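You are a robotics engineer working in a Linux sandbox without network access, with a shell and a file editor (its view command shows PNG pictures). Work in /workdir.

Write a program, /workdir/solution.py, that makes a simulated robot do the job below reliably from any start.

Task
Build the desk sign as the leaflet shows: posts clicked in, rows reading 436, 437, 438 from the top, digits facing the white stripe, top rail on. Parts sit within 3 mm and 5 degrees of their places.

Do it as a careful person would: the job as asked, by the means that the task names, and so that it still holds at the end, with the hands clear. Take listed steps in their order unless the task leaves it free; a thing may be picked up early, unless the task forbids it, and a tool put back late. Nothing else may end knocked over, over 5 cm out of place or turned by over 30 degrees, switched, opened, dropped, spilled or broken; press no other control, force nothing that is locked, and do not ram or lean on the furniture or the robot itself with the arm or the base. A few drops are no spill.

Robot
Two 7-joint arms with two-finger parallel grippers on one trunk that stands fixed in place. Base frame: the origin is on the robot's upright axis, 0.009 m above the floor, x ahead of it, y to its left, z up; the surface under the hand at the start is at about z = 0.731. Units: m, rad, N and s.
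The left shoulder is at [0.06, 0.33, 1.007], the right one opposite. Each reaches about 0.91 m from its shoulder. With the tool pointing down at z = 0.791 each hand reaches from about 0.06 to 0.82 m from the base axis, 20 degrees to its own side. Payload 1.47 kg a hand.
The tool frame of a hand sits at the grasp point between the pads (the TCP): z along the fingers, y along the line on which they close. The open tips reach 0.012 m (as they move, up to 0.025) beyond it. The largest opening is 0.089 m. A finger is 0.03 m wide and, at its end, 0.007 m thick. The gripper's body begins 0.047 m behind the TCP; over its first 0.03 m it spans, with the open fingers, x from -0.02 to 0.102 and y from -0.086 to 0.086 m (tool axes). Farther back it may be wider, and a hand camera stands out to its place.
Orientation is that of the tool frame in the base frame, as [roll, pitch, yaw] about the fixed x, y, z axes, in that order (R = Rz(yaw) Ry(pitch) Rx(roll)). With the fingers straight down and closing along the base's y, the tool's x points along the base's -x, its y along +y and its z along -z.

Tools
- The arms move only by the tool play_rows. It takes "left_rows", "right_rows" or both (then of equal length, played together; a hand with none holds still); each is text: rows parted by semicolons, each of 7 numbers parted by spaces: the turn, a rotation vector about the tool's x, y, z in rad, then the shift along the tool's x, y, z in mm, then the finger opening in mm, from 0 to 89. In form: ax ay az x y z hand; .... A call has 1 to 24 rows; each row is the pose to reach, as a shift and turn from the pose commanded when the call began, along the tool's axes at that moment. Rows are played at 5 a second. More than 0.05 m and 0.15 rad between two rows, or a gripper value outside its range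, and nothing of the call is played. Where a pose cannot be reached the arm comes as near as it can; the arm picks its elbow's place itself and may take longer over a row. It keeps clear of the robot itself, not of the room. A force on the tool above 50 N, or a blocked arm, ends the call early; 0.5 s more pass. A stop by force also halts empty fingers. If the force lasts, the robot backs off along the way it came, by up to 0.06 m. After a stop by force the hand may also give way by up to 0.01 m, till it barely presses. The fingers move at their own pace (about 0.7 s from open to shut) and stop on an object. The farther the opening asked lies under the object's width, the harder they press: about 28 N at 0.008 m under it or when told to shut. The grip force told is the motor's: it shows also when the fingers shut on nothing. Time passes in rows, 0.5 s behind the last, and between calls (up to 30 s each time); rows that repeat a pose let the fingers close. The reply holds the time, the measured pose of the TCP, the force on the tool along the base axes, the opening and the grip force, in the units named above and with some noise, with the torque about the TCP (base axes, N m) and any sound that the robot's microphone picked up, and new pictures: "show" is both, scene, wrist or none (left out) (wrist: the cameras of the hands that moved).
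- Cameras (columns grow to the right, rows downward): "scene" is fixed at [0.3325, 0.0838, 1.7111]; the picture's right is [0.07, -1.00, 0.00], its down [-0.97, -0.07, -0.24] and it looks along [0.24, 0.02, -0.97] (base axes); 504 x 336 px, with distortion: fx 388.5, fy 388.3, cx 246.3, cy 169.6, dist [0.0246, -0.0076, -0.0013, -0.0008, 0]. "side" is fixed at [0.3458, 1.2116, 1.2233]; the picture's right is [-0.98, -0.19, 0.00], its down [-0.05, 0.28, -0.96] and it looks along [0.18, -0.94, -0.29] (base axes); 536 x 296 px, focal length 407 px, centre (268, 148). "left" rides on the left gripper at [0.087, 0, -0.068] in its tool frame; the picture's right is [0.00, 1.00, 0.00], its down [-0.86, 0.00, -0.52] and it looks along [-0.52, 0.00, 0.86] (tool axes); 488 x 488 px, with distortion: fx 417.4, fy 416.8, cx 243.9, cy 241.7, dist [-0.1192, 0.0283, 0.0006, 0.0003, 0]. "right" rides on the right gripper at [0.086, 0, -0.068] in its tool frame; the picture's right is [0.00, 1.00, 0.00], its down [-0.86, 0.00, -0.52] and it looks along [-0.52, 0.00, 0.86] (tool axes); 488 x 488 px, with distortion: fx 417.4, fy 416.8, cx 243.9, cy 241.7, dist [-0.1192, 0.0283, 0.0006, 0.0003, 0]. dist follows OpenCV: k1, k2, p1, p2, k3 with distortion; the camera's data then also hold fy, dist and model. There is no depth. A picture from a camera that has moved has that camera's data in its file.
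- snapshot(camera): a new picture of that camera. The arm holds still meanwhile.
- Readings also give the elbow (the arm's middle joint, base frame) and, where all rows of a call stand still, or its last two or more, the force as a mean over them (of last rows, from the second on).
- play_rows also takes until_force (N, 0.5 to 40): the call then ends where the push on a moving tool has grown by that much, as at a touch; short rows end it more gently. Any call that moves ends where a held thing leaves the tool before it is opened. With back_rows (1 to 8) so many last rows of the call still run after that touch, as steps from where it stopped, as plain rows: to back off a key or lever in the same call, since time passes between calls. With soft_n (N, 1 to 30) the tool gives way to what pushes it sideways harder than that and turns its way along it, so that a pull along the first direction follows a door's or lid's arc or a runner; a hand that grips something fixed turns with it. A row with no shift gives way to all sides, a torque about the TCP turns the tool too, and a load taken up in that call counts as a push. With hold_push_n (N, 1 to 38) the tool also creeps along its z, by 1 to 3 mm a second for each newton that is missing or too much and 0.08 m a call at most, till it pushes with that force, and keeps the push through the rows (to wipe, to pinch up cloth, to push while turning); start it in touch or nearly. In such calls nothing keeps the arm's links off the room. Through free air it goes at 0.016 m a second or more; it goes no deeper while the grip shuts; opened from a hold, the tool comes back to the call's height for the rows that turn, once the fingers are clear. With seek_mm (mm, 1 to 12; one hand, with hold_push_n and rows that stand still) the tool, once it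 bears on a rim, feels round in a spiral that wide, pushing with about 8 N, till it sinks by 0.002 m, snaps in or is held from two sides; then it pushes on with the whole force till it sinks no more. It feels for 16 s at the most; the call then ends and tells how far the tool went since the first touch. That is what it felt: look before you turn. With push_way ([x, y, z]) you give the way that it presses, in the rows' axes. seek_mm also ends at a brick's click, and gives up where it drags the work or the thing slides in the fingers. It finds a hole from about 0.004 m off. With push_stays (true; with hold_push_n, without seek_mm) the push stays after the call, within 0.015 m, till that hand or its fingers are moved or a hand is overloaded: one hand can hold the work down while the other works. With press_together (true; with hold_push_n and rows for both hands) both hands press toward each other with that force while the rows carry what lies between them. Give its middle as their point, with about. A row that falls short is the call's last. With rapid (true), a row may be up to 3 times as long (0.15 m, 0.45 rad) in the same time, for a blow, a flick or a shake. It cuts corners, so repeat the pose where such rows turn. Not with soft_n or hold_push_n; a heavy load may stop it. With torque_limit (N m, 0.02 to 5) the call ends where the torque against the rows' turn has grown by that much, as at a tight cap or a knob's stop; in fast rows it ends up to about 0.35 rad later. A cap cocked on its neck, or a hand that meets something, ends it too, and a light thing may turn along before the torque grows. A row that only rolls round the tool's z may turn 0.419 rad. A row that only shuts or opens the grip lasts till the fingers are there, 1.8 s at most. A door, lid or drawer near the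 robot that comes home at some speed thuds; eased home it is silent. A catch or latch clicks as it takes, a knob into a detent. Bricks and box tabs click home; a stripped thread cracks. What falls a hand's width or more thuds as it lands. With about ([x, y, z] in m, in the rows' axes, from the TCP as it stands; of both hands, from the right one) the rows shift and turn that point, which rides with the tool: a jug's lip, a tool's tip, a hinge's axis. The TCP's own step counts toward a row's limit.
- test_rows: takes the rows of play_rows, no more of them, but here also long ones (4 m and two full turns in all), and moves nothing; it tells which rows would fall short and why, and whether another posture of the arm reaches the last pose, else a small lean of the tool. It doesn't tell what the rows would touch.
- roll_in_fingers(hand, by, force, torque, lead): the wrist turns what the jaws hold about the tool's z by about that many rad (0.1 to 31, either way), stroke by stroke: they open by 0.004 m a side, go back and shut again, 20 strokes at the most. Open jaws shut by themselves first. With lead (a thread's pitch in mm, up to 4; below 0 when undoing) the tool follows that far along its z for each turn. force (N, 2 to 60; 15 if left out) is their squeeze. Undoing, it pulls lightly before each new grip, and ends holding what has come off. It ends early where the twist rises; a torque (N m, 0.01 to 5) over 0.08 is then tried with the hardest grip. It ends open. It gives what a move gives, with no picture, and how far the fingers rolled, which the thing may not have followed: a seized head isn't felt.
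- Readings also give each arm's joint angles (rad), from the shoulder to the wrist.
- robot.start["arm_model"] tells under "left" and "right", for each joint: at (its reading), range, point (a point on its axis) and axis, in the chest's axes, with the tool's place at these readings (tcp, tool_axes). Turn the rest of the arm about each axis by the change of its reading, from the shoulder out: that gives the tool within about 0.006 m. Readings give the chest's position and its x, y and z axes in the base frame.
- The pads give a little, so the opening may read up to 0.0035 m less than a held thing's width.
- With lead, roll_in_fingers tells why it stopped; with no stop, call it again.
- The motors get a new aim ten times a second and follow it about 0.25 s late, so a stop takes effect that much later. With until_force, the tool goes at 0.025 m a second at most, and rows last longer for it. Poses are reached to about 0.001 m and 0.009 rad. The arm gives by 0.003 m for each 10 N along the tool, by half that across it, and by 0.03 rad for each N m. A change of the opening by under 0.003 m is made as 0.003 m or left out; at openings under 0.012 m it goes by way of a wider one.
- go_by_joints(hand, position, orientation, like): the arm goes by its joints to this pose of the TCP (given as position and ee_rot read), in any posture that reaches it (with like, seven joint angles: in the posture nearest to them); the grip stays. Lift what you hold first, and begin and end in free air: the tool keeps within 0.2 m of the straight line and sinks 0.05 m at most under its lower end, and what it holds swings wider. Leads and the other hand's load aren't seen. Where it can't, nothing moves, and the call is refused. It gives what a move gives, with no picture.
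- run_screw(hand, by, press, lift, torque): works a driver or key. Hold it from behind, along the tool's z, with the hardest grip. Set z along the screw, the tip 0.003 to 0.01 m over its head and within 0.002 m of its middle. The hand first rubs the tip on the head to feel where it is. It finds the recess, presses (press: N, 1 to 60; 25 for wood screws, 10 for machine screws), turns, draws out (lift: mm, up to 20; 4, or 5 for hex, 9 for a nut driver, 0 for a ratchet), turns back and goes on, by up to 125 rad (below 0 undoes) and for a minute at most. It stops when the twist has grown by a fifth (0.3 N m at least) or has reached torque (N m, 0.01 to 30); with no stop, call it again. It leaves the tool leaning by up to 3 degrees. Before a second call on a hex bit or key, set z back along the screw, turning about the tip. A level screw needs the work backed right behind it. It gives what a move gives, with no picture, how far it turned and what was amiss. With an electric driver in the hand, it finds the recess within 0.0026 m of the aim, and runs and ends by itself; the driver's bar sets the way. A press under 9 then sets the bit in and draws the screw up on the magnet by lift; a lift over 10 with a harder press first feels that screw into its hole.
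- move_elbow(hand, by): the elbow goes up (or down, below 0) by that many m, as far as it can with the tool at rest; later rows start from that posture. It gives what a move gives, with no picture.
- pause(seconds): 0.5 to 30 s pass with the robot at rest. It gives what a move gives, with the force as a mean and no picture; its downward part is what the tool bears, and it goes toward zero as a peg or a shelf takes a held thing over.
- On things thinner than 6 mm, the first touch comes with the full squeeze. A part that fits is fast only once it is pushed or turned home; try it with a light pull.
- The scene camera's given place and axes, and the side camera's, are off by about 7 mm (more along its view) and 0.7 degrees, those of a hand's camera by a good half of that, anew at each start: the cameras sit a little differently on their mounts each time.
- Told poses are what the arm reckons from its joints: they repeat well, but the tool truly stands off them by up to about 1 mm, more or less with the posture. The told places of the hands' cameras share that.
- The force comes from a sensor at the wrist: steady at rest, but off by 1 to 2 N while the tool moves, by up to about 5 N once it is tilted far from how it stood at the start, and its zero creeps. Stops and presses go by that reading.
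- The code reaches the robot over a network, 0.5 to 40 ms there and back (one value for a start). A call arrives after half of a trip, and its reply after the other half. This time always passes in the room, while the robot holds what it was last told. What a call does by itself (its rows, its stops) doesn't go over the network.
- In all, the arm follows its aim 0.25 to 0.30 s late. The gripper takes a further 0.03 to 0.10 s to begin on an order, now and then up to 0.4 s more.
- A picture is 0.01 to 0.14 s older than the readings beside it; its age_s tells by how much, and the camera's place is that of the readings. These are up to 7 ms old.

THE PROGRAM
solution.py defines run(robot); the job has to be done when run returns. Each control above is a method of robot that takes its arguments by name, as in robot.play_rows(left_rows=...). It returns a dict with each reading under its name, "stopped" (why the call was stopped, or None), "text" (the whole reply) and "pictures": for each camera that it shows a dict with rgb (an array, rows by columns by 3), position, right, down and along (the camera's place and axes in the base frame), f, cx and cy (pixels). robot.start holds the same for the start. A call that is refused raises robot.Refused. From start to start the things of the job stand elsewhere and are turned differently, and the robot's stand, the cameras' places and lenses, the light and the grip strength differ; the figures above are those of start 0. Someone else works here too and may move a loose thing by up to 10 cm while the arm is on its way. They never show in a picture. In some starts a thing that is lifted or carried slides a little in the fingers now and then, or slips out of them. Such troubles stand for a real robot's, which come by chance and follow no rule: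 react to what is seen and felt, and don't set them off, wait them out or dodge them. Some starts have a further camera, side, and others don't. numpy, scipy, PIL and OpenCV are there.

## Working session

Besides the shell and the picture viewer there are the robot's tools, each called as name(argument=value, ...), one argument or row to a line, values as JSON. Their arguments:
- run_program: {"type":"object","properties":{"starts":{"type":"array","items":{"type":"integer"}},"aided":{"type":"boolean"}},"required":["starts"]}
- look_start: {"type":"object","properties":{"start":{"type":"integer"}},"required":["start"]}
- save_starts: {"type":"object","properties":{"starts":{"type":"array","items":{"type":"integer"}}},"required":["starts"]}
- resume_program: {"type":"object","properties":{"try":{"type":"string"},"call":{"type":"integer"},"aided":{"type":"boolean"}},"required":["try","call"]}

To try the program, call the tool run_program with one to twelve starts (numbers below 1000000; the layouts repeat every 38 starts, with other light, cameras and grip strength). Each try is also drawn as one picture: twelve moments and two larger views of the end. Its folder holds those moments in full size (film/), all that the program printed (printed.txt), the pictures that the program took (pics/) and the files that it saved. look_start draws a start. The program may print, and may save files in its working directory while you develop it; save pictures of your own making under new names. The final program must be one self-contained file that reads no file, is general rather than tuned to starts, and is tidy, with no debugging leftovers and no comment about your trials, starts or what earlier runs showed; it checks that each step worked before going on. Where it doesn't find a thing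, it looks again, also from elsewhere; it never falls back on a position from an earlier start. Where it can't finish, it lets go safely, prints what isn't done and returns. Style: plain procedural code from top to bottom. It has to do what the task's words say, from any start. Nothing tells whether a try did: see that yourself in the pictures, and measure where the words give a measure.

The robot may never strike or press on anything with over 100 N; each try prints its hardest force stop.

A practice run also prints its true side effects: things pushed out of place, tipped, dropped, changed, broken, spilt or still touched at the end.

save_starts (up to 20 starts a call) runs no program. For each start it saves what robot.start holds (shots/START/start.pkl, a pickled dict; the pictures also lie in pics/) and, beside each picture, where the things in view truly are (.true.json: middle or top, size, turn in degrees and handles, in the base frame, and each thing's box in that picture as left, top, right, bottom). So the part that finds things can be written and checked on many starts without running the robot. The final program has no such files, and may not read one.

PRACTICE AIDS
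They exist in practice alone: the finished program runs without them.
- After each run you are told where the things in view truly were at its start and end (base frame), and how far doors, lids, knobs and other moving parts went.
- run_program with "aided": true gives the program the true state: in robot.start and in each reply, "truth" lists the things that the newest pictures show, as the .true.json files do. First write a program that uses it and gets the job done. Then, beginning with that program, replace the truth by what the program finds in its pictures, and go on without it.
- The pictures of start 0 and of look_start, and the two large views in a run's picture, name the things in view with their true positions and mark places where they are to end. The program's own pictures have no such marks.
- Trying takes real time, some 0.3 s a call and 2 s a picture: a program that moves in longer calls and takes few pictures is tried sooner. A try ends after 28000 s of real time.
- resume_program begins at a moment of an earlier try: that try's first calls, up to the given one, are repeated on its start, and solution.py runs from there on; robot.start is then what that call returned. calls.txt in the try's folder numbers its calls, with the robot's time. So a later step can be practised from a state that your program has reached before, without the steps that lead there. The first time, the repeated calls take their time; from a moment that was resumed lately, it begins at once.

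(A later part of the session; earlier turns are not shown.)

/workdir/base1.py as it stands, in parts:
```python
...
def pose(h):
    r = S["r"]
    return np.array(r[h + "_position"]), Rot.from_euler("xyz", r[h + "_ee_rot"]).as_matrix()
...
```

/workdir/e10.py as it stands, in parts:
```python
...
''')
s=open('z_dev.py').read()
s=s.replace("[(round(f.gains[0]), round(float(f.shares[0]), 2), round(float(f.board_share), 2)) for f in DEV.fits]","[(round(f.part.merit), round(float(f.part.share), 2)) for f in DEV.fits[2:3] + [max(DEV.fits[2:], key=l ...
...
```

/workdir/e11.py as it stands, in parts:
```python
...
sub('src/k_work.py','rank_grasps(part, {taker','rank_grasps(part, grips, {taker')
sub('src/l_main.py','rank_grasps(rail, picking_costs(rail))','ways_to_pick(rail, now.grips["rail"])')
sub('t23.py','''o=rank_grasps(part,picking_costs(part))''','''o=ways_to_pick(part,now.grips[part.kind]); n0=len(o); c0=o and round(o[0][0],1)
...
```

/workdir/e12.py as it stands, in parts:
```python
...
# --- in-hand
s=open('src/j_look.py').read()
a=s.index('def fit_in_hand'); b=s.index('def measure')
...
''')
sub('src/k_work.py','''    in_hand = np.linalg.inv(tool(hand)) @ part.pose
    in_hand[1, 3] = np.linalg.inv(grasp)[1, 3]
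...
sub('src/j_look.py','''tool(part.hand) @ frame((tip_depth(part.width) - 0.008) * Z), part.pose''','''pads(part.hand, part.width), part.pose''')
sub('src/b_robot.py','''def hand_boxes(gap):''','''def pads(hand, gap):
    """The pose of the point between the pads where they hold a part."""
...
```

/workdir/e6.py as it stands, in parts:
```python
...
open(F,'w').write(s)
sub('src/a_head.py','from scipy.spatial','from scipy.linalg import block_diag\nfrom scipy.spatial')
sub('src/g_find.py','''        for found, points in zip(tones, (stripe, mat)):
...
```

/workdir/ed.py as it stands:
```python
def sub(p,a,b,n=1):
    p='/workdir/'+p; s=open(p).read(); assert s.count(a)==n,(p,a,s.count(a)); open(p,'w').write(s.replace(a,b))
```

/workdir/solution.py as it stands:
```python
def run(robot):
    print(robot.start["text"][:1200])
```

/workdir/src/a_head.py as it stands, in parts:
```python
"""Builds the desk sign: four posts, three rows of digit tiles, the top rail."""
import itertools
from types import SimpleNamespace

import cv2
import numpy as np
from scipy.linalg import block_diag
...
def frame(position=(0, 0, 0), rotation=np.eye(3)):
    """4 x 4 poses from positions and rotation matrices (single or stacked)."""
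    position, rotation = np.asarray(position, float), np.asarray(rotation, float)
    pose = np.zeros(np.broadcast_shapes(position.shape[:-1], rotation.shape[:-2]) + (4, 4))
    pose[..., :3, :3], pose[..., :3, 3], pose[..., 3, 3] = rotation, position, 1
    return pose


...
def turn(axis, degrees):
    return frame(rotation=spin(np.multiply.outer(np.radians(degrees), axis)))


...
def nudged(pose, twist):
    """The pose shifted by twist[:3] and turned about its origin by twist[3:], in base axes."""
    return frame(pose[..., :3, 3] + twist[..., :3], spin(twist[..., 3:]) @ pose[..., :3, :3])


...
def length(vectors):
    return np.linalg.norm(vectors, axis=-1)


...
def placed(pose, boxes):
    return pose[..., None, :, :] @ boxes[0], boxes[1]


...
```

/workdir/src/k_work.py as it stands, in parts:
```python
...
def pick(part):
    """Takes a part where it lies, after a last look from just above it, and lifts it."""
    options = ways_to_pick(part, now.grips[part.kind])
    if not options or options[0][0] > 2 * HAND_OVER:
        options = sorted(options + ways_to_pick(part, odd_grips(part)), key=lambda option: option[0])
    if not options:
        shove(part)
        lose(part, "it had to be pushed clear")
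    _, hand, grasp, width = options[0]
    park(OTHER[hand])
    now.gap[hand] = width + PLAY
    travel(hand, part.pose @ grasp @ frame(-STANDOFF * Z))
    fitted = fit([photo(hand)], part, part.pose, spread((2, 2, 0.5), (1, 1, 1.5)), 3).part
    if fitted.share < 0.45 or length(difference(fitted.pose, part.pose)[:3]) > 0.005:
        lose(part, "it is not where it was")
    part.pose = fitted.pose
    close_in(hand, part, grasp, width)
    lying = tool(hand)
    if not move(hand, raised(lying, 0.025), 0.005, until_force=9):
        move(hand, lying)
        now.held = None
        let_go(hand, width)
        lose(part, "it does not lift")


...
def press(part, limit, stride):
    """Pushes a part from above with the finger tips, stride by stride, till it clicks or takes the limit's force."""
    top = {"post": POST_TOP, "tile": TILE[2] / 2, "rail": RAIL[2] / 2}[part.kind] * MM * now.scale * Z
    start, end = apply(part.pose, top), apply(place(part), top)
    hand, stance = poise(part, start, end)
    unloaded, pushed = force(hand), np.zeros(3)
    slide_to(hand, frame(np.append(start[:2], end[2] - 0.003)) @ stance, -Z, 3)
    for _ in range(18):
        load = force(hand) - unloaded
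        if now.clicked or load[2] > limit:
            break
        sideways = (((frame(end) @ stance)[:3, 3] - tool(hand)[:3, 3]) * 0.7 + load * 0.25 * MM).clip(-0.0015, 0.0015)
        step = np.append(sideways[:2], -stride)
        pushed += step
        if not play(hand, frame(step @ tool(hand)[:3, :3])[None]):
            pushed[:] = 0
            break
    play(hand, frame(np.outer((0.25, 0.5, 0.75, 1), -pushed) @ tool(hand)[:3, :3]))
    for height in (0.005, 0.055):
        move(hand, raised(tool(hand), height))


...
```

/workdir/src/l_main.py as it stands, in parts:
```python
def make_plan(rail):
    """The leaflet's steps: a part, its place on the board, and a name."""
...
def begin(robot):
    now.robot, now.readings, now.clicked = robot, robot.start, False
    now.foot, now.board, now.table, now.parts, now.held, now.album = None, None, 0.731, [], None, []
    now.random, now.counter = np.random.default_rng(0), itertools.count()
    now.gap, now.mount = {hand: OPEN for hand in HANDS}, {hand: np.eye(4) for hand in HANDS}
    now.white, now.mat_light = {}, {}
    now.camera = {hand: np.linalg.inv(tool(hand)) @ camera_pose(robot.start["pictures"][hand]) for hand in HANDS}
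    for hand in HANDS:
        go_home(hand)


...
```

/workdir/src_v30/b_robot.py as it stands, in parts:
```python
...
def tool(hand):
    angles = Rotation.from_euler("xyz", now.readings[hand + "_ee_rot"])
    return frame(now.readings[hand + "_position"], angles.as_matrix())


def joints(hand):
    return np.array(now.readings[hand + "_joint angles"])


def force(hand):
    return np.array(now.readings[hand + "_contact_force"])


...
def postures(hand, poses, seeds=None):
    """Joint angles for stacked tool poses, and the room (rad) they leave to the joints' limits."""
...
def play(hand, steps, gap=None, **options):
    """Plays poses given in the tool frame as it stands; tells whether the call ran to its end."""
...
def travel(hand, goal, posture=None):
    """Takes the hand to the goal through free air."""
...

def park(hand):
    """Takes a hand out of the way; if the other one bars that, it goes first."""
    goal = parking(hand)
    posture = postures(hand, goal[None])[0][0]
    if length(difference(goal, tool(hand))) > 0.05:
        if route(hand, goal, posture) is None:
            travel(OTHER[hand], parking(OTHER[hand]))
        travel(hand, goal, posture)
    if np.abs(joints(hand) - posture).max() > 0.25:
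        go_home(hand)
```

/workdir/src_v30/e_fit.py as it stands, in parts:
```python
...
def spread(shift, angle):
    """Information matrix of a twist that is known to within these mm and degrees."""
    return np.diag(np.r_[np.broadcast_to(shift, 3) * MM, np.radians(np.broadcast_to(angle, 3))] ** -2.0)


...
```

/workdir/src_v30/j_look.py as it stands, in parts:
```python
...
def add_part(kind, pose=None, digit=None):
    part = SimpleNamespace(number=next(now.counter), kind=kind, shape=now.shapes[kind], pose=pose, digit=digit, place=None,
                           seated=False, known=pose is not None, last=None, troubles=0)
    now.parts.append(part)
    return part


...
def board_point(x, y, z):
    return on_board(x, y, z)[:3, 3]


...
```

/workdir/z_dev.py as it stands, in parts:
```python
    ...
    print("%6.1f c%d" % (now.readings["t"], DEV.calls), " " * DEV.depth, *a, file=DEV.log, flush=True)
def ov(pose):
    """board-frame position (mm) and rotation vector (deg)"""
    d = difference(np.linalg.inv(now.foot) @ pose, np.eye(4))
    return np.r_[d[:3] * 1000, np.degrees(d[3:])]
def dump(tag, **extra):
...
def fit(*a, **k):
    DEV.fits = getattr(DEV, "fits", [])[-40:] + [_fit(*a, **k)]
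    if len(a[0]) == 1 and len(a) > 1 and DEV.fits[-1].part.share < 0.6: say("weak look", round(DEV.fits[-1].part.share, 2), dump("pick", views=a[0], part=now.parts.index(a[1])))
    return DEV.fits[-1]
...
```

resume_program(
  try="031_start63",
  call=120,
)

```text
start 63: the program ran to its end; ended at 302 s after 0 calls; force stops 0; side effects: none; picture: runs/032_start63/film.png
truly, at the start (base frame, m): number four tile middle [0.546, 0.286, 0.769], turned -88.0 degrees; number three tile middle [0.616, 0.345, 0.769], turned -88.0 degrees; number eight tile middle [0.557, -0.103, 0.769], turned -88.0 degrees; number four tile middle [0.619, 0.232, 0.769], turned -88.0 degrees; number three tile middle [0.556, -0.046, 0.769], turned -88.0 degrees; number seven tile middle [0.628, -0.101, 0.769], turned -88.0 degrees; number four tile middle [0.63, -0.157, 0.769], turned -88.0 degrees; number three tile middle [0.548, 0.23, 0.769], turned -88.0 degrees; number six tile middle [0.617, 0.288, 0.769], turned -88.0 degrees; sign top rail middle [0.62, 0.415, 0.748], turned -167.0 degrees; grooved post middle [0.688, 0.315, 0.821], turned -88.0 degrees; grooved post middle [0.689, 0.256, 0.821], turned -88.0 degrees; grooved post middle [0.698, -0.065, 0.821], turned -88.0 degrees; grooved post middle [0.7, -0.123, 0.821], turned -88.0 degrees; number five tile middle [0.627, -0.044, 0.769], turned -88.0 degrees; sign parts board middle [0.618, 0.094, 0.752], turned -88.0 degrees
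truly, at the end (base frame, m): number four tile middle [0.546, 0.286, 0.769], turned -88.0 degrees; number three tile middle [0.616, 0.345, 0.769], turned -88.0 degrees; number eight tile middle [0.557, -0.103, 0.769], turned -88.0 degrees; number four tile middle [0.619, 0.232, 0.769], turned -88.0 degrees; number three tile middle [0.556, -0.046, 0.769], turned -88.0 degrees; number seven tile middle [0.628, -0.101, 0.769], turned -88.0 degrees; number four tile middle [0.63, -0.157, 0.769], turned -88.0 degrees; number three tile middle [0.548, 0.23, 0.769], turned -88.0 degrees; number six tile middle [0.617, 0.288, 0.769], turned -88.0 degrees; sign top rail middle [0.62, 0.415, 0.748], turned -167.0 degrees; grooved post middle [0.674, 0.168, 0.827], turned -88.0 degrees; grooved post middle [0.676, 0.12, 0.827], turned -88.0 degrees; grooved post middle [0.698, -0.065, 0.821], turned -88.0 degrees; grooved post middle [0.7, -0.123, 0.821], turned -88.0 degrees; number five tile middle [0.627, -0.044, 0.769], turned -88.0 degrees; desk sign leaflet middle [0.86, 0.012, 0.863], turned -91.0 degrees
t: 301.8
left_position: [0.677, -0.0649, 0.9089]
left_ee_rot: [-3.142, -0.524, 0.028]
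left_contact_force: [0.2, -1.0, -1.1]
left_wrist_torque: [0.12, -0.06, 0.04]
left_gripper_width: 0.0227
left_grip_force: 0.1
left_joint angles: [3.061, -1.342, -1.567, 1.309, -1.85, 1.473, 1.272]
left_elbow: [0.3489, 0.3008, 1.0742]
left hand out of reach, approached as far as the arm can: row 2 (row 2: joint 1 at its end (1 is at the shoulder); short by 0.003 m and 0.0 rad)
right_position: [0.2991, -0.4195, 1.1008]
right_ee_rot: [3.14, 0.0, 2.091]
right_contact_force: [0.0, 0.1, -0.4]
right_wrist_torque: [0.0, 0.01, 0.0]
right_gripper_width: 0.0888
right_grip_force: 0.0
right_joint angles: [0.67, -0.977, -0.534, 2.246, -0.447, 1.777, -1.838]
right_elbow: [-0.0938, -0.4859, 1.208]
left joints allow a turn about the tool's z of: [4.189, -1.745]
chest position: [0.0, 0.0, 1.007]
chest axes: [[1.0, 0.0, 0.0], [0.0, 1.0, 0.0], [0.0, 0.0, 1.0]]
```

```bash
cd /workdir && cp final_v31.py solution.py && grep -h "out of reach" runs/02[5-9]_*/log.txt runs/030_*/log.txt | cut -c1-200 | head -30; grep -c "left the tool" runs/030_*/log.txt; grep -h -B6 -A6 "left the tool" runs/030_start40/log.txt | cut -c1-200 | head -60
```

```text
runs/030_start40/log.txt:7
runs/030_start41/log.txt:4
runs/030_start42/log.txt:5
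runs/030_start43/log.txt:6
runs/030_start44/log.txt:1
runs/030_start45/log.txt:8
runs/030_start46/log.txt:5
runs/030_start47/log.txt:5
runs/030_start48/log.txt:1
runs/030_start49/log.txt:4
runs/030_start50/log.txt:3
runs/030_start51/log.txt:2
 222.0 c75     step left [ -3.3  29.2 162.7] [-0.7  0.1 14.4]
 222.7 c76     step left [ -2.2  30.  162.4] [-0.6  0.  17.4]
 223.4 c77     step left [ -2.3  30.  162.3] [-0.4 -0.1 19.9]
 224.2 c78     step left [ -2.8  29.9 162.2] [-0.4  0.  22.5]
 225.4 c79     reply ['heard: snap'] [-8.   3.2 27. ] [-1.4  0.8 -0.6]
 225.4 c79     step left [ -4.7  31.1 161.9] [-8.   3.2 27. ]
 226.8 c80     reply ['stopped in row 4 (left hand): the held thing left the tool; the commanded pose is now the measured one'] [-1.3  0.3  0.5] [-1.7  0.8 -0.5]
 227.6 c81     step left [ -3.3  29.1 168.8] [-1.   0.4 -0.5]
 228.7 c82    <press clicked True gaps [0.003, 0.088] tilts [12, 39] cpu 0.7
 228.7 c82  <install est-true [ 0.8  0.2 -2.1] tilt 0 cpu 5.6
 228.7 c82  >install ==== post 1
 228.7 c82    <rank_grasps [(1.5, 'left', array([ -4.,   0., 132.]), [0.26, 0.0, -0.97], [0.97, 0.0, 0.26])] cpu 0.4
 237.4 c85    >close_in left look 86 [ 19.9 240.6  -8.    0.   -0.4  -0.1] est-true [ 1.3  0.9 -2. ] tilt 0
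--
 385.5 c135     step left [ -2.4  82.  163.7] [-0.9  0.   4.1]
 386.2 c136     step left [ -2.9  80.8 163.6] [-0.9 -0.3  7.6]
 386.9 c137     step left [ -2.8  80.7 163.5] [-0.9 -0.3  9.9]
 387.6 c138     step left [ -2.7  81.  163.2] [-0.8 -0.2 13.5]
 388.4 c139     reply ['heard: snap'] [-5.   1.3 16.5] [-0.4  0.1  0. ]
 388.4 c139     step left [ -4.4  82.4 162.5] [-5.   1.3 16.5]
 389.7 c140     reply ['stopped in row 4 (left hand): the held thing left the tool; the commanded pose is now the measured one'] [-1.2  0.   0.1] [-0.4  0.1 -0.3]
 390.4 c141     step left [ -2.9  81.8 168.2] [-1.2 -0.3 -0.2]
 391.5 c142    <press clicked True gaps [0.003, 0.088] tilts [8, 0] cpu 0.9
 391.5 c142  <install est-true [ 0.8 -0.6 -2.1] tilt 0 cpu 50.6
 391.5 c142  >install ==== post 3
 391.5 c142    <rank_grasps [(3.3, 'left', array([-11.,   0., 128.]), [0.71, 0.0, -0.71], [-0.71, 0.0, -0.71])] cpu 0.3
 404.1 c146    >close_in left look 89 [  20.3 -175.7   -8.    -0.1    0.3    0.1] est-true [ 1.3 -0.5 -2.3] tilt 0
--
 453.1 c172     step left [ -3.9 -22.3 162.5] [-1.6 -0.1 10.1]
 453.9 c173     step left [ -3.8 -21.6 162.2] [-1.5 -0.3 13.2]
 454.6 c174     step left [ -4.2 -22.  162. ] [-1.3 -0.2 16.2]
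 455.3 c175     step left [ -4.  -22.6 161.9] [-1.2 -0.4 18.9]
 456.5 c176     reply ['heard: snap'] [-9.2  3.  24. ] [-1.8  0.1 -0.7]
 456.5 c176     step left [ -6.  -19.7 161.5] [-9.2  3.  24. ]
 458.0 c177     reply ['stopped in row 4 (left hand): the held thing left the tool; the commanded pose is now the measured one'] [-2.   0.2  0.9] [-1.9  0.4 -0.4]
 458.7 c178     step left [ -5.  -22.6 168.9] [-1.5  0.2 -1.2]
 459.9 c179    <press clicked True gaps [0.003, 0.088] tilts [16, 39] cpu 0.7
 459.9 c179  <install est-true [ 0.9  0.  -2.2] tilt 0 cpu 6.4
 459.9 c179  >install ==== post 4
 459.9 c179    <rank_grasps [(2.8, 'right', array([-10.,   0., 120.]), [0.5, 0.0, -0.87], [0.87, 0.0, 0.5])] cpu 0.4
 473.7 c183    >close_in right look 97 [  19.  -239.8   -7.9    0.1   -0.    -0.2] est-true [ 0.2  0.2 -2.3] tilt 0
--
 908.5 c285     step left [ -7.5 -78.3 161.4] [-1.5 -0.4 15.7]
 909.2 c286     step left [ -7.1 -78.5 161.2] [-1.5 -0.6 18.1]
 909.9 c287     step left [ -7.  -78.1 161.1] [-1.3 -0.6 20.9]
 910.6 c288     step left [ -7.4 -78.8 160.9] [-1.1 -0.7 23.6]
 911.9 c289     reply ['heard: snap'] [-9.9  1.9 28.2] [-0.3  0.5  0.3]
 911.9 c289     step left [ -9.8 -76.3 161. ] [-9.9  1.9 28.2]
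 913.6 c290     reply ['stopped in row 4 (left hand): the held thing left the tool; the commanded pose is now the measured one'] [-2.4 -0.3  0.5] [-0.4  0.2  0.2]
 914.3 c291     step left [ -8.4 -77.2 167.4] [-1.6 -0.6 -0.4]
 915.4 c292    <press clicked True gaps [0.003, np.float64(0.02393503376440287)] tilts [20, 0] cpu 0.9
 915.4 c292  <install est-true [ 0.7 -0.3 -2.3] tilt 0 cpu 261.1
 915.4 c292  >install ==== the 4 of 438
 915.4 c292    <rank_grasps [(3.6, 'left', array([ 0.,  9., 26.]), [0.0, -0.5, -0.87], [0.0, -0.87, 0.5])] cpu 0.5
 926.1 c295    step left [-58.6 190.5  76.5] [-1.8  0.9 -2.5]
--
1055.6 c357    <rank_grasps [(3.5, 'left', array([ 0.,  9., 26.]), [0.0, -0.5, -0.87], [0.0, 0.87, -0.5])] cpu 0.4
1062.2 c359    step left [-19.3  23.3 191.2] [-2.9  1.  -3.7]
1072.7 c362    step left [-135.9  253.4   76.6] [-2.1  1.  -2.5]
1072.7 c363    >close_in left look 96 [-135.2  214.    -1.9   -0.    -1.1   -0.3] est-true [ 0.7  0.6 -1.4] tilt 0
```

```bash
cd /workdir && grep -l "not gone home" runs/030_*/log.txt; grep -h -B16 "settle it has not gone home" runs/030_*/log.txt | cut -c1-190 | head -75
```

```text
runs/030_start43/log.txt
runs/030_start46/log.txt
runs/030_start47/log.txt
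runs/030_start50/log.txt
 339.9 c131    DROP post [  0.4 -24.7  32.5  -0.   -0.3   0.2]
 340.8 c132    !bring it slipped out of the fingers
 358.6 c137   >find post
 387.7 c145    <seen_in_place d011 True [  0.6 -24.6   0.9   0.1  -0.2  -0.8] 85 est-true [ 1.  -0.3 -1. ] tilt 0 cpu 0.7
 387.7 c145   <find [  0.6 -24.6   0.9   0.1  -0.2  -0.8] known True est-true [ 1.  -0.3 -1. ] tilt 0 cpu 1.8
 387.7 c145    >press 
 396.9 c148      reply ['stopped in row 12 (left hand): the force on the tool changed by as much as was asked; the commanded pose now l'] [-0.6  0.2  0.1] [ 0.1  0.  -0.3]
 396.9 c148     <slide_to False left [ 0.   0.4 -5.9  3.6 -0.7 -2. ] F [-0.6  0.2  0.1] cpu 0.0
 397.6 c149     step left [ -5.9 -20.8 152.6] [-0.4  0.1  2.3]
 398.4 c150     step left [ -5.  -21.3 151.2] [-1.   0.3  4. ]
 399.1 c151     step left [ -5.9 -21.8 151.3] [-0.5  0.1  6.4]
 401.0 c152     reply ['stopped in row 1 (left hand): the held thing left the tool; the commanded pose is now the measured one'] [-0.4  0.4  1.1] [ 0.1  0.1 -0.3]
 401.0 c152     step left [ -4.9 -21.5 153.3] [-0.4  0.4  1.1]
 403.1 c154     step left [ -4.9 -21.1 155.9] [-0.3 -0.1 -1.2]
 404.4 c155    <press clicked False gaps [0.003, 0] tilts [17, 0] cpu 0.7
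 435.6 c164    <seen_in_place d012 True [  0.4 -24.7   0.8  -0.1  -0.1  -1.9] 81 est-true [ 0.7 -0.2 -1.1] tilt 0 cpu 0.7
 435.6 c164    !settle it has not gone home
--
 473.6 c182    <close_in width 13.7 of 13.7 cpu 0.0
 486.8 c188    <measure d013 foot [ 0.2 -0.2 -0.1] moved [ 0.7 -0.6 -1.   0.3 -0.  -0. ] at [  0.4 -73.   42.9   0.4   0.1   0.2] fits [(56, 0.83), (57, 0.84)] est-true [ 0.8 -0.2 -0.1] tilt
 490.8 c191    <measure d014 foot [ 0.1 -0.2 -0.1] moved [-0.6  0.2  0.6 -0.1 -0.2  0.1] at [ -0.2 -73.   17.6   0.3   0.3   0.1] fits [(54, 0.82), (54, 0.82)] est-true [ 0.3 -0.1 -0.3] tilt
 495.4 c192    <slide_to True left [-0.1 -0.1 -3.2 -1.9  1.1 -0.5] F [-0.6 -0.5  3.1] cpu 0.0
 499.5 c196   <seen_in_place d015 True [  0.4 -73.5   2.    0.   -0.   -0.3] 89 est-true [ 0.7 -0.4  0. ] tilt 0 cpu 0.9
 499.5 c196    >press 
 507.5 c199      reply ['stopped in row 13 (right hand): the force on the tool changed by as much as was asked; the commanded pose now '] [-0.5 -0.2 -0.9] [0.3 0.  0.8]
 507.5 c199     <slide_to False left [-0.9 -0.7 -5.8 -4.9  2.2  4.1] F [0.3 0.  0.8] cpu 0.0
 508.3 c200     step right [ -5.1 -78.3 152.1] [ 0.2 -0.1  3.1]
 509.7 c201     step right [ -4.9 -78.2 151.2] [ 0.3 -0.1  4.7]
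 511.7 c202     step right [ -3.4 -77.7 150.7] [0.3 0.1 7.9]
 513.3 c203     reply ['stopped in row 1 (right hand): the held thing left the tool; the commanded pose is now the measured one'] [-0.6 -0.1 -0.7] [ 0.4 -0.1  2.3]
 513.3 c203     step right [ -3.8 -78.  152.5] [ 0.4 -0.1  2.3]
 516.1 c205     step right [ -3.4 -77.  157. ] [ 0.3 -0.1 -0.4]
 517.3 c206    <press clicked False gaps [0.088, 0.003] tilts [29, 17] cpu 0.7
 551.2 c215    <seen_in_place d016 True [  0.6 -73.1   0.8   0.1  -0.2   0.7] 79 est-true [ 0.3 -0.2 -1.2] tilt 0 cpu 1.0
 551.2 c215    !settle it has not gone home
--
 204.8 c56    <close_in width 13.6 of 13.7 cpu 0.0
 209.4 c59    step left [ -4.4  24.1 164.1] [-0.1 -0.2 -0.9]
 219.3 c63    <measure d004 foot [ 0.1 -0.2 -0. ] moved [ 0.  -0.5 -0.6  0.2 -0.1  0. ] at [-0.4 25.3 42.5  0.4  0.2 -0.2] fits [(54, 0.9), (54, 0.9)] est-true [-0.6 -1.7 -0. ] tilt 0 cpu 1.
 222.8 c66    <measure d005 foot [-0.  -0.3  0. ] moved [ 0.3 -0.2 -0.5  0.   0.   0.1] at [ 1.1 24.  18.1 -0.3 -0.2 -0.3] fits [(51, 0.87), (51, 0.87)] est-true [-0.7 -1.6  0.6] tilt 0 cpu 
 227.0 c67    <slide_to True left [ 0.3  0.3 -3.8 -1.8  1.2 -0.5] F [-0.9  0.1  2.7] cpu 0.0
 231.1 c71   <seen_in_place d006 True [ 0.2 24.3  3.7  0.1  0.2 -0.1] 84 est-true [-0.1 -1.6  2.1] tilt 0 cpu 0.6
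 231.1 c71    >press 
 238.9 c74      reply ['stopped in row 14 (left hand): the force on the tool changed by as much as was asked; the commanded pose now l'] [-0.4  0.3  1.2] [-0.6  0.  -0.9]
 238.9 c74     <slide_to False left [-0.4  1.  -5.5  2.2 -1.4 -3.4] F [-0.4  0.3  1.2] cpu 0.0
 239.7 c75     step left [ -4.   29.3 151.7] [0.1 0.  2.7]
 241.1 c76     step left [ -4.2  29.3 150.7] [-0.6  0.1  5.5]
 242.6 c77     reply ['stopped in row 1 (left hand): the held thing left the tool; the commanded pose is now the measured one'] [-0.1  0.2  1.8] [-0.7 -0.1 -0.8]
 242.6 c77     step left [ -4.3  29.  152.6] [-0.1  0.2  1.8]
 244.9 c79     step left [ -3.8  29.2 156.1] [ 0.2  0.2 -0.7]
 246.0 c80    <press clicked False gaps [0.003, 0.088] tilts [17, 32] cpu 0.6
 279.7 c89    <seen_in_place d007 True [ 0.3 24.3  1.2 -0.3 -0.4 -0.6] 83 est-true [-0.6 -1.8 -0.4] tilt 0 cpu 0.6
 279.7 c89    !settle it has not gone home
--
 374.4 c160    <close_in width 14.3 of 14.2 cpu 0.0
 387.9 c166    <measure d015 foot [ 0.3 -0.1 -0.1] moved [ 0.7 -0.4 -0.2  0.2  0.   0.1] at [  1.7 -75.8  43.1   0.5  -0.4  -0.1] fits [(54, 0.84), (54, 0.84)] est-true [-0.  -0.5  0.4] tilt
 391.8 c169    <measure d016 foot [ 0.5  0.2 -0.1] moved [ 0.2  0.4  0.3 -0.   0.1 -0.1] at [ -1.1 -75.7  18.2  -0.1   0.4   0.1] fits [(61, 0.9), (61, 0.9)] est-true [ 0.2 -0.7  0.5] tilt 0
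 396.5 c170    <slide_to True left [-0.4  0.6 -3.3 -0.1  1.   0. ] F [-1.4 -0.6  3.9] cpu 0.0
 400.8 c174   <seen_in_place d017 True [  0.3 -76.5   1.7  -0.1  -0.1   0.1] 84 est-true [ 0.1 -0.6  1. ] tilt 0 cpu 0.8
 400.8 c174    >press 
 416.4 c179      reply ['stopped in row 13 (left hand): the force on the tool changed by as much as was asked; the commanded pose now l'] [ 0.7 -0.5  3.2] [ 0.  -0.5  0. ]
 416.4 c179     <slide_to False left [-0.5 -0.5 -4.6 -4.8  1.2 -0.9] F [ 0.7 -0.5  3.2] cpu 0.0
 417.7 c180     step left [ -2.9 -76.  156.3] [ 0.5 -0.6  4.4]
 419.2 c181     step left [ -2.8 -76.1 156.7] [ 0.9 -1.2  7.3]
 420.0 c182     step left [ -2.3 -75.2 155.6] [ 0.8 -0.7 10.7]
 421.6 c183     reply ['stopped in row 1 (left hand): the held thing left the tool; the commanded pose is now the measured one'] [ 0.8 -0.4  3.5] [ 0.2  0.  -0.1]
 421.6 c183     step left [ -2.5 -75.7 157. ] [ 0.8 -0.4  3.5]
 423.6 c185     step left [ -1.8 -75.9 161.2] [ 0.9 -0.7  1.1]
 424.9 c186    <press clicked False gaps [0.003, np.float64(0.023228149133173566)] tilts [9, 0] cpu 0.9
 447.1 c193    <seen_in_place d018 True [  0.6 -76.8   0.8  -0.   -0.3  -1.9] 78 est-true [-0.4 -0.8  0. ] tilt 0 cpu 0.9
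 447.1 c193    !settle it has not gone home
--
 304.8 c124    <measure d011 foot [ 0.1  0.1 -0.1] moved [ 0.1 -0.2 -0.3  0.1  0.1 -0.1] at [ -0.4 -26.7  19.3  -0.1   0.1   0. ] fits [(64, 0.81), (64, 0.81)] est-true [-0.3 -0.4  1. ] tilt
 309.9 c125     reply ['stopped in row 11 (right hand): the force on the tool changed by as much as was asked; the commanded pose now '] [ 0.  -0.3  0.5] [ 0.4 -0.5 -0.3]
 309.9 c125    <slide_to False left [-0.5  0.1 -3.8  0.   0.  -1. ] F [ 0.4 -0.5 -0.3] cpu 0.0
```

```bash
cd /workdir && python - <<'EOF'
from ed import sub
sub("src/k_work.py", '''    for _ in range(18):
        load = force(hand) - unloaded
        if now.clicked or load[2] > limit:
            break
        sideways = (((frame(end) @ stance)[:3, 3] - tool(hand)[:3, 3]) * 0.7 + load * 0.25 * MM).clip(-0.0015, 0.0015)
        step = np.append(sideways[:2], -stride)
        pushed += step
        if not play(hand, frame(step @ tool(hand)[:3, :3])[None]):
            pushed[:] = 0
            break
''', '''    for _ in range(30):
        load, to_go = force(hand) - unloaded, (frame(end) @ stance)[:3, 3] - tool(hand)[:3, 3]
        slid_off = to_go[2] > 0.012
        if now.clicked or load[2] > limit or slid_off:
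            break
        sideways = (to_go * 0.7 + load * 0.25 * MM).clip(-0.0015, 0.0015)
        step = np.append(sideways[:2], -stride)
        pushed += step
        if not play(hand, frame(step @ tool(hand)[:3, :3])[None]):
            pushed[:] = 0
            if "left the tool" not in now.readings["text"]:     # a peg between the finger tips counts as a held thing
                break
''')
sub("src/k_work.py", '''    park(OTHER[hand])
    now.gap[hand] = width + PLAY
    travel(hand, part.pose @ grasp @ frame(-STANDOFF * Z))
    fitted''', '''    park(OTHER[hand])
    if wandered(hand) > 0.6:
        park(hand)
    now.gap[hand] = width + PLAY
    travel(hand, part.pose @ grasp @ frame(-STANDOFF * Z))
    fitted''')
sub("src/b_robot.py", '''def park(hand):
''', '''def wandered(hand):
    """How far (rad) an arm's joints are from the posture that is planned for its pose."""
    return np.abs(joints(hand) - postures(hand, tool(hand)[None])[0][0]).max()


def park(hand):
''')
sub("src/b_robot.py", "    if np.abs(joints(hand) - posture).max() > 0.25:\n", "    if wandered(hand) > 0.25:\n")
EOF
./build.sh final && cat > tidy.py <<'EOF'
import ast, re, collections
src = open("solution.py").read(); tree = ast.parse(src)
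loads = collections.Counter(n.id for n in ast.walk(tree) if isinstance(n, ast.Name) and isinstance(n.ctx, ast.Load))
for n in tree.body:
    names = [n.name] if isinstance(n, (ast.FunctionDef, ast.ClassDef)) else [t.id for a in getattr(n, "targets", []) for t in ast.walk(a) if isinstance(t, ast.Name)]
    if isinstance(n, (ast.Import, ast.ImportFrom)): names = [a.asname or a.name for a in n.names]
    for name in names:
        if not loads[name]: print("unused global", name)
for f in [n for n in ast.walk(tree) if isinstance(n, ast.FunctionDef)]:
    used = {n.id for n in ast.walk(f) if isinstance(n, ast.Name) and isinstance(n.ctx, ast.Load)}
    stored = {n.id for n in ast.walk(f) if isinstance(n, ast.Name) and isinstance(n.ctx, ast.Store)} | {a.arg for a in f.args.args}
    for name in stored - used - {"_"}: print("unused local", f.name, name)
attrs = collections.Counter(n.attr for n in ast.walk(tree) if isinstance(n, ast.Attribute) and isinstance(n.ctx, ast.Load))
for n in ast.walk(tree):
    if isinstance(n, ast.Attribute) and isinstance(n.ctx, ast.Store) and not attrs[n.attr]: print("unused attr", n.attr)
    if isinstance(n, ast.Call) and getattr(n.func, "id", "") == "SimpleNamespace":
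        for k in n.keywords:
            if not attrs[k.arg]: print("unused field", k.arg)
print("longest line", max(map(len, src.splitlines())), "over 140:", sum(len(l) > 140 for l in src.splitlines()))
print(re.findall(r".*(?:truth|open\(|pickle|trial|TODO|debug|start \d|earlier run).*", src))
EOF
python tidy.py; tail -c 100 solution.py | xxd | tail -2
```

```text
1894 solution.py
unused global run
unused field number
longest line 153 over 140: 9
[]bash: xxd: command not found
```

```bash
cd /workdir && python - <<'EOF'
from ed import sub
sub("src/j_look.py", '''    part = SimpleNamespace(number=next(now.counter), kind=kind, shape=now.shapes[kind], pose=pose, digit=digit, place=None,
''', '''    part = SimpleNamespace(kind=kind, shape=now.shapes[kind], pose=pose, digit=digit, place=None,
''')
sub("src/l_main.py", "    now.random, now.counter = np.random.default_rng(0), itertools.count()\n", "    now.random = np.random.default_rng(0)\n")
s = open("z_dev.py").read().replace("now.parts.index(", "part_index(")
s = s.replace("def ov(pose):", "def part_index(part): return [p is part for p in now.parts].index(True)\ndef ov(pose):")
open("z_dev.py", "w").write(s)
s = open("src/l_main.py").read()
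if not s.endswith("\n"): open("src/l_main.py", "w").write(s + "\n")
EOF
grep -n -E " in now.parts|\.index\(|\.remove\(| in unused" src/*.py | cut -c1-170; awk 'length > 135 {print FILENAME": "FNR": "$0}' src/*.py
```

```text
src/c_kit.py:123:    groups += [placed(part.pose, part.shape.boxes) for part in now.parts if part is not skip and part.pose is not None]
src/e_fit.py:49:    bodies += [(other.shape, other.pose, foot) for other in now.parts if other.seated and other is not part]
src/e_fit.py:87:                slopes[:, first_mount + HANDS.index(view.name)] = (slopes[:, first_view + v].reshape(-1, 2, 3) @ axes).reshape(-1, 6)
src/f_search.py:92:        known = [placed(other.pose, other.shape.boxes) for other in now.parts if other is not part and other.pose is not None]
src/f_search.py:240:    for tile in now.parts:
src/j_look.py:11:    return [part for part in now.parts if part.kind == kind]
src/j_look.py:28:    for part in now.parts:
src/j_look.py:69:    now.parts = [part for part in now.parts if part.kind != "tile" or part.digit]
src/j_look.py:205:    now.parts = [other for other in now.parts if other.kind != "tile" or other.digit]
src/l_main.py:8:            fitting = [tile for tile in unused if tile.digit == digit]
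src/l_main.py:10:            unused = [other for other in unused if other is not tile]
src/b_robot.py: 195:     order = np.argsort(length(outs[i] - outs[0]) + span + length(ins[j] - ins[0]) + 3 * low * (span > 0.08) + 0.02 * (i > 0) + 0.02 * (j > 0))
src/c_kit.py: 92:     rail = make_shape([centred(RAIL)], [box_edges(centred(RAIL), ANY, 2)] + holes, None, half_turns, [turn(Y, 90)], ((2.5, 7, 2.5), (2, 15, 2)))
src/d_cam.py: 45:     options = np.array(list(itertools.product((0, -15, 15, -30, 30, -50, 50), (0, -10, 10, -20), (1, 1.25, 1.6), range(-180, 180, 20))))
src/e_fit.py: 53:     priors = [level, level, information, np.eye(6) / (0.05 if calibrate else 1e-5) ** 2, mount, mount] + [spread(0.5, 0.1)] * len(views)
src/e_fit.py: 82:                 gradient = np.stack([((project(view, points + 1e-4 * axis) - pixels) * normals).sum(1) / 1e-4 for axis in np.eye(3)], 1)
src/e_fit.py: 98:     return SimpleNamespace(foot=fitted[foot], board=fitted[board], part=fitted[loose], scale=now.scale * (1 + state[growth, 0]), mounts=mounts)
src/f_search.py: 165:         interest = (length(layer[..., :2]).clip(0, 0.8) ** 3 * cv2.dilate(layer[..., 2] + 1.05, np.ones((5, 5))) ** 2).ravel().astype(float)
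src/f_search.py: 188:     seeds = pieces[(len(pieces) * random.random(count) ** 2).astype(int)] @ turn(Y, roll) @ edges[random.integers(len(edges), size=count)]
src/f_search.py: 243:             leans = [fit(views, tile, pose, spread(1, 2), 1.5).part for pose in tile.pose @ pivot @ turn(Y, [0, -12, 12]) @ np.linalg.inv(pivot)]
src/g_find.py: 44:     centre = np.linalg.solve((weights * across).sum(0) + level, (weights * across @ eyes[..., None]).sum(0)[:, 0] + level @ spots[0, :3, 3])
src/i_plan.py: 61:     poses, widths = grip_poses(part.kind, axes, points, now.random.uniform(0, 360, count), now.random.uniform((-11, 0), (11, 4), (count, 2)))
src/i_plan.py: 142:                 fits = finger_gaps(usual.poses[useful], usual.widths[useful], placed(grips.poses[k], finger_room(grips.widths[k]))) > 0.003
src/j_look.py: 81:         for point, bearing, slope, distance in (((-10, 60 * side, 0), 120, 15, 0.27), ((-20, 0, 0), -60, 30, 0.24), ((-20, 30 * side, 0), 35, 50, 0.25)):
src/j_look.py: 243:     slide = lambda poses, twists: pad @ nudged(np.eye(4), twists * [0.0025, 0.0004, 0.0025, 0.006, 0.04, 0.006]) @ np.linalg.inv(pad) @ poses
src/j_look.py: 244:     twists = now.random.normal(size=(12000, 6)) * [6 if part.kind == "rail" else 3, 0, 5, 0, 4, 0] * now.random.random((12000, 1)) ** 0.3
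src/k_work.py: 117:     view = vantage(watcher, mouth, bearing, 60, 0.24, apply(part.pose, part.shape.edges[::6, 0]), part.pose[2, 3] - best_release(part)[2, 3])
src/l_main.py: 9:             tile = min(fitting, key=lambda tile: length(tile.pose[:3, 3] - board_point(*spot))) if fitting else add_part("tile", digit=digit)
```

```bash
cd /workdir && ./build.sh final && cp solution.py /tmp/before.py && python - <<'EOF'
from ed import sub
def wrap(path, a, b, indent):
    sub("src/" + path, a + " " + b, a + "\n" + " " * indent + b)
wrap("b_robot.py", "length(ins[j] - ins[0])", "+ 3 * low * (span > 0.08)", 23)
wrap("c_kit.py", "None, half_turns, [turn(Y, 90)],", "((2.5, 7, 2.5), (2, 15, 2)))", 22)
wrap("d_cam.py", "(0, -10, 10, -20),", "(1, 1.25, 1.6), range(-180", 46)
wrap("e_fit.py", "(0.05 if calibrate else 1e-5) ** 2,", "mount, mount]", 14)
wrap("e_fit.py", "* normals).sum(1) / 1e-4", "for axis in np.eye(3)], 1)", 37)
wrap("e_fit.py", "part=fitted[loose],", "scale=now.scale", 27)
wrap("f_search.py", ".clip(0, 0.8) ** 3", "* cv2.dilate(layer", 20)
sub("src/f_search.py", "    seeds = pieces[(len(pieces) * random.random(count) ** 2).astype(int)] @ turn(Y, roll) @ edges[random.integers(len(edges), size=count)]\n",
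    "    seeds = (pieces[(len(pieces) * random.random(count) ** 2).astype(int)] @ turn(Y, roll)\n             @ edges[random.integers(len(edges), size=count)])\n")
wrap("f_search.py", "spread(1, 2), 1.5).part", "for pose in tile.pose @ pivot", 21)
wrap("g_find.py", "(weights * across).sum(0) + level,", "(weights * across @ eyes", 29)
wrap("i_plan.py", "now.random.uniform(0, 360, count),", "now.random.uniform((-11, 0)", 31)
wrap("i_plan.py", "usual.widths[useful],", "placed(grips.poses[k]", 35)
wrap("j_look.py", "((-20, 0, 0), -60, 30, 0.24),", "((-20, 30 * side, 0)", 48)
sub("src/j_look.py", "lambda poses, twists: pad @ nudged(np.eye(4), twists * [0.0025, 0.0004, 0.0025, 0.006, 0.04, 0.006]) @ np.linalg.inv(pad) @ poses\n",
    "lambda poses, twists: (pad @ nudged(np.eye(4), twists * [0.0025, 0.0004, 0.0025, 0.006, 0.04, 0.006])\n" + " " * 35 + "@ np.linalg.inv(pad) @ poses)\n")
sub("src/j_look.py", '''twists = now.random.normal(size=(12000, 6)) * [6 if part.kind == "rail" else 3, 0, 5, 0, 4, 0] * now.random.random((12000, 1)) ** 0.3\n''',
    '''twists = (now.random.normal(size=(12000, 6)) * [6 if part.kind == "rail" else 3, 0, 5, 0, 4, 0]\n              * now.random.random((12000, 1)) ** 0.3)\n''')
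wrap("k_work.py", "part.shape.edges[::6, 0]),", "part.pose[2, 3] - best_release", 19)
sub("src/l_main.py", '''tile = min(fitting, key=lambda tile: length(tile.pose[:3, 3] - board_point(*spot))) if fitting else add_part("tile", digit=digit)\n''',
    '''tile = (min(fitting, key=lambda tile: length(tile.pose[:3, 3] - board_point(*spot))) if fitting\n                    else add_part("tile", digit=digit))\n''')
EOF
./build.sh final && python -c "
import ast
print(ast.dump(ast.parse(open('/tmp/before.py').read()))==ast.dump(ast.parse(open('solution.py').read())))" && python tidy.py && cp solution.py final_v32.py; grep -n -B3 "^# -----" solution.py | head -70; grep -n -B4 "^def make_plan" solution.py
```

```text
1894 solution.py
1911 solution.py
True
unused global run
longest line 134 over 140: 0
[]
24-SETBACKS = (Trouble, ValueError, IndexError)            # the last two come from a search that is left with no candidates
25-
26-
27:# ---------------------------------------------------------------- geometry
--
115-    return ((enter < leave) & (enter < 1) & (enter > 0)).any(0)
116-
117-
118:# ---------------------------------------------------------------- the arms
--
381-        go_home(hand)
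382-
383-
384:# ---------------------------------------------------------------- the kit
--
508-    return joined(groups)
509-
510-
511:# ---------------------------------------------------------------- cameras
--
579-    raise Trouble("no place for the %s camera" % hand)
580-
581-
582:# ---------------------------------------------------------------- fitting outlines to pictures
--
682-                           scale=now.scale * (1 + state[growth, 0]), mounts=mounts)
683-
684-
685:# ---------------------------------------------------------------- searching pictures for a shape
--
951-    return results
952-
953-
954:# ---------------------------------------------------------------- finding the work
--
1025-        leaflet.pose = poses[0]
1026-
1027-
1028:# ---------------------------------------------------------------- reading the tiles
--
1077-    return None
1078-
1079-
1080:# ---------------------------------------------------------------- choosing grasps
--
1273-    return rate(poses, width, scene_boxes(part))[hand] + 6 * np.maximum(0, SIDE[hand] * poses[:, 1, 2] + 0.3)
1274-
1275-
1276:# ---------------------------------------------------------------- keeping track of the board and the parts
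--
1537-    part.in_hand = np.linalg.inv(tool(part.hand)) @ part.pose
1538-
1539-
1540:# ---------------------------------------------------------------- the work
1828-            stand_back()
1829-    raise Trouble("%s is not in" % name)
1830-
1831-
1832:def make_plan(rail):
```

```bash
cd /workdir && python - <<'EOF'
from ed import sub
sub("src/a_head.py", '''"""Builds the desk sign: four posts, three rows of digit tiles, the top rail."""
''', '''"""Builds the desk sign: four posts, three rows of digit tiles, the top rail.

The hand cameras measure the kit and read the tiles. Each part is then picked, lined up under both cameras, let in,
pressed home and checked. A part that slides in the fingers is measured anew; one that is lost is looked for.
"""
''')
sub("src/l_main.py", "def make_plan(rail):", "# ---------------------------------------------------------------- the whole job\n\ndef make_plan(rail):")
EOF
./build.sh final && cp solution.py final_v32.py
```

```text
1917 solution.py
```

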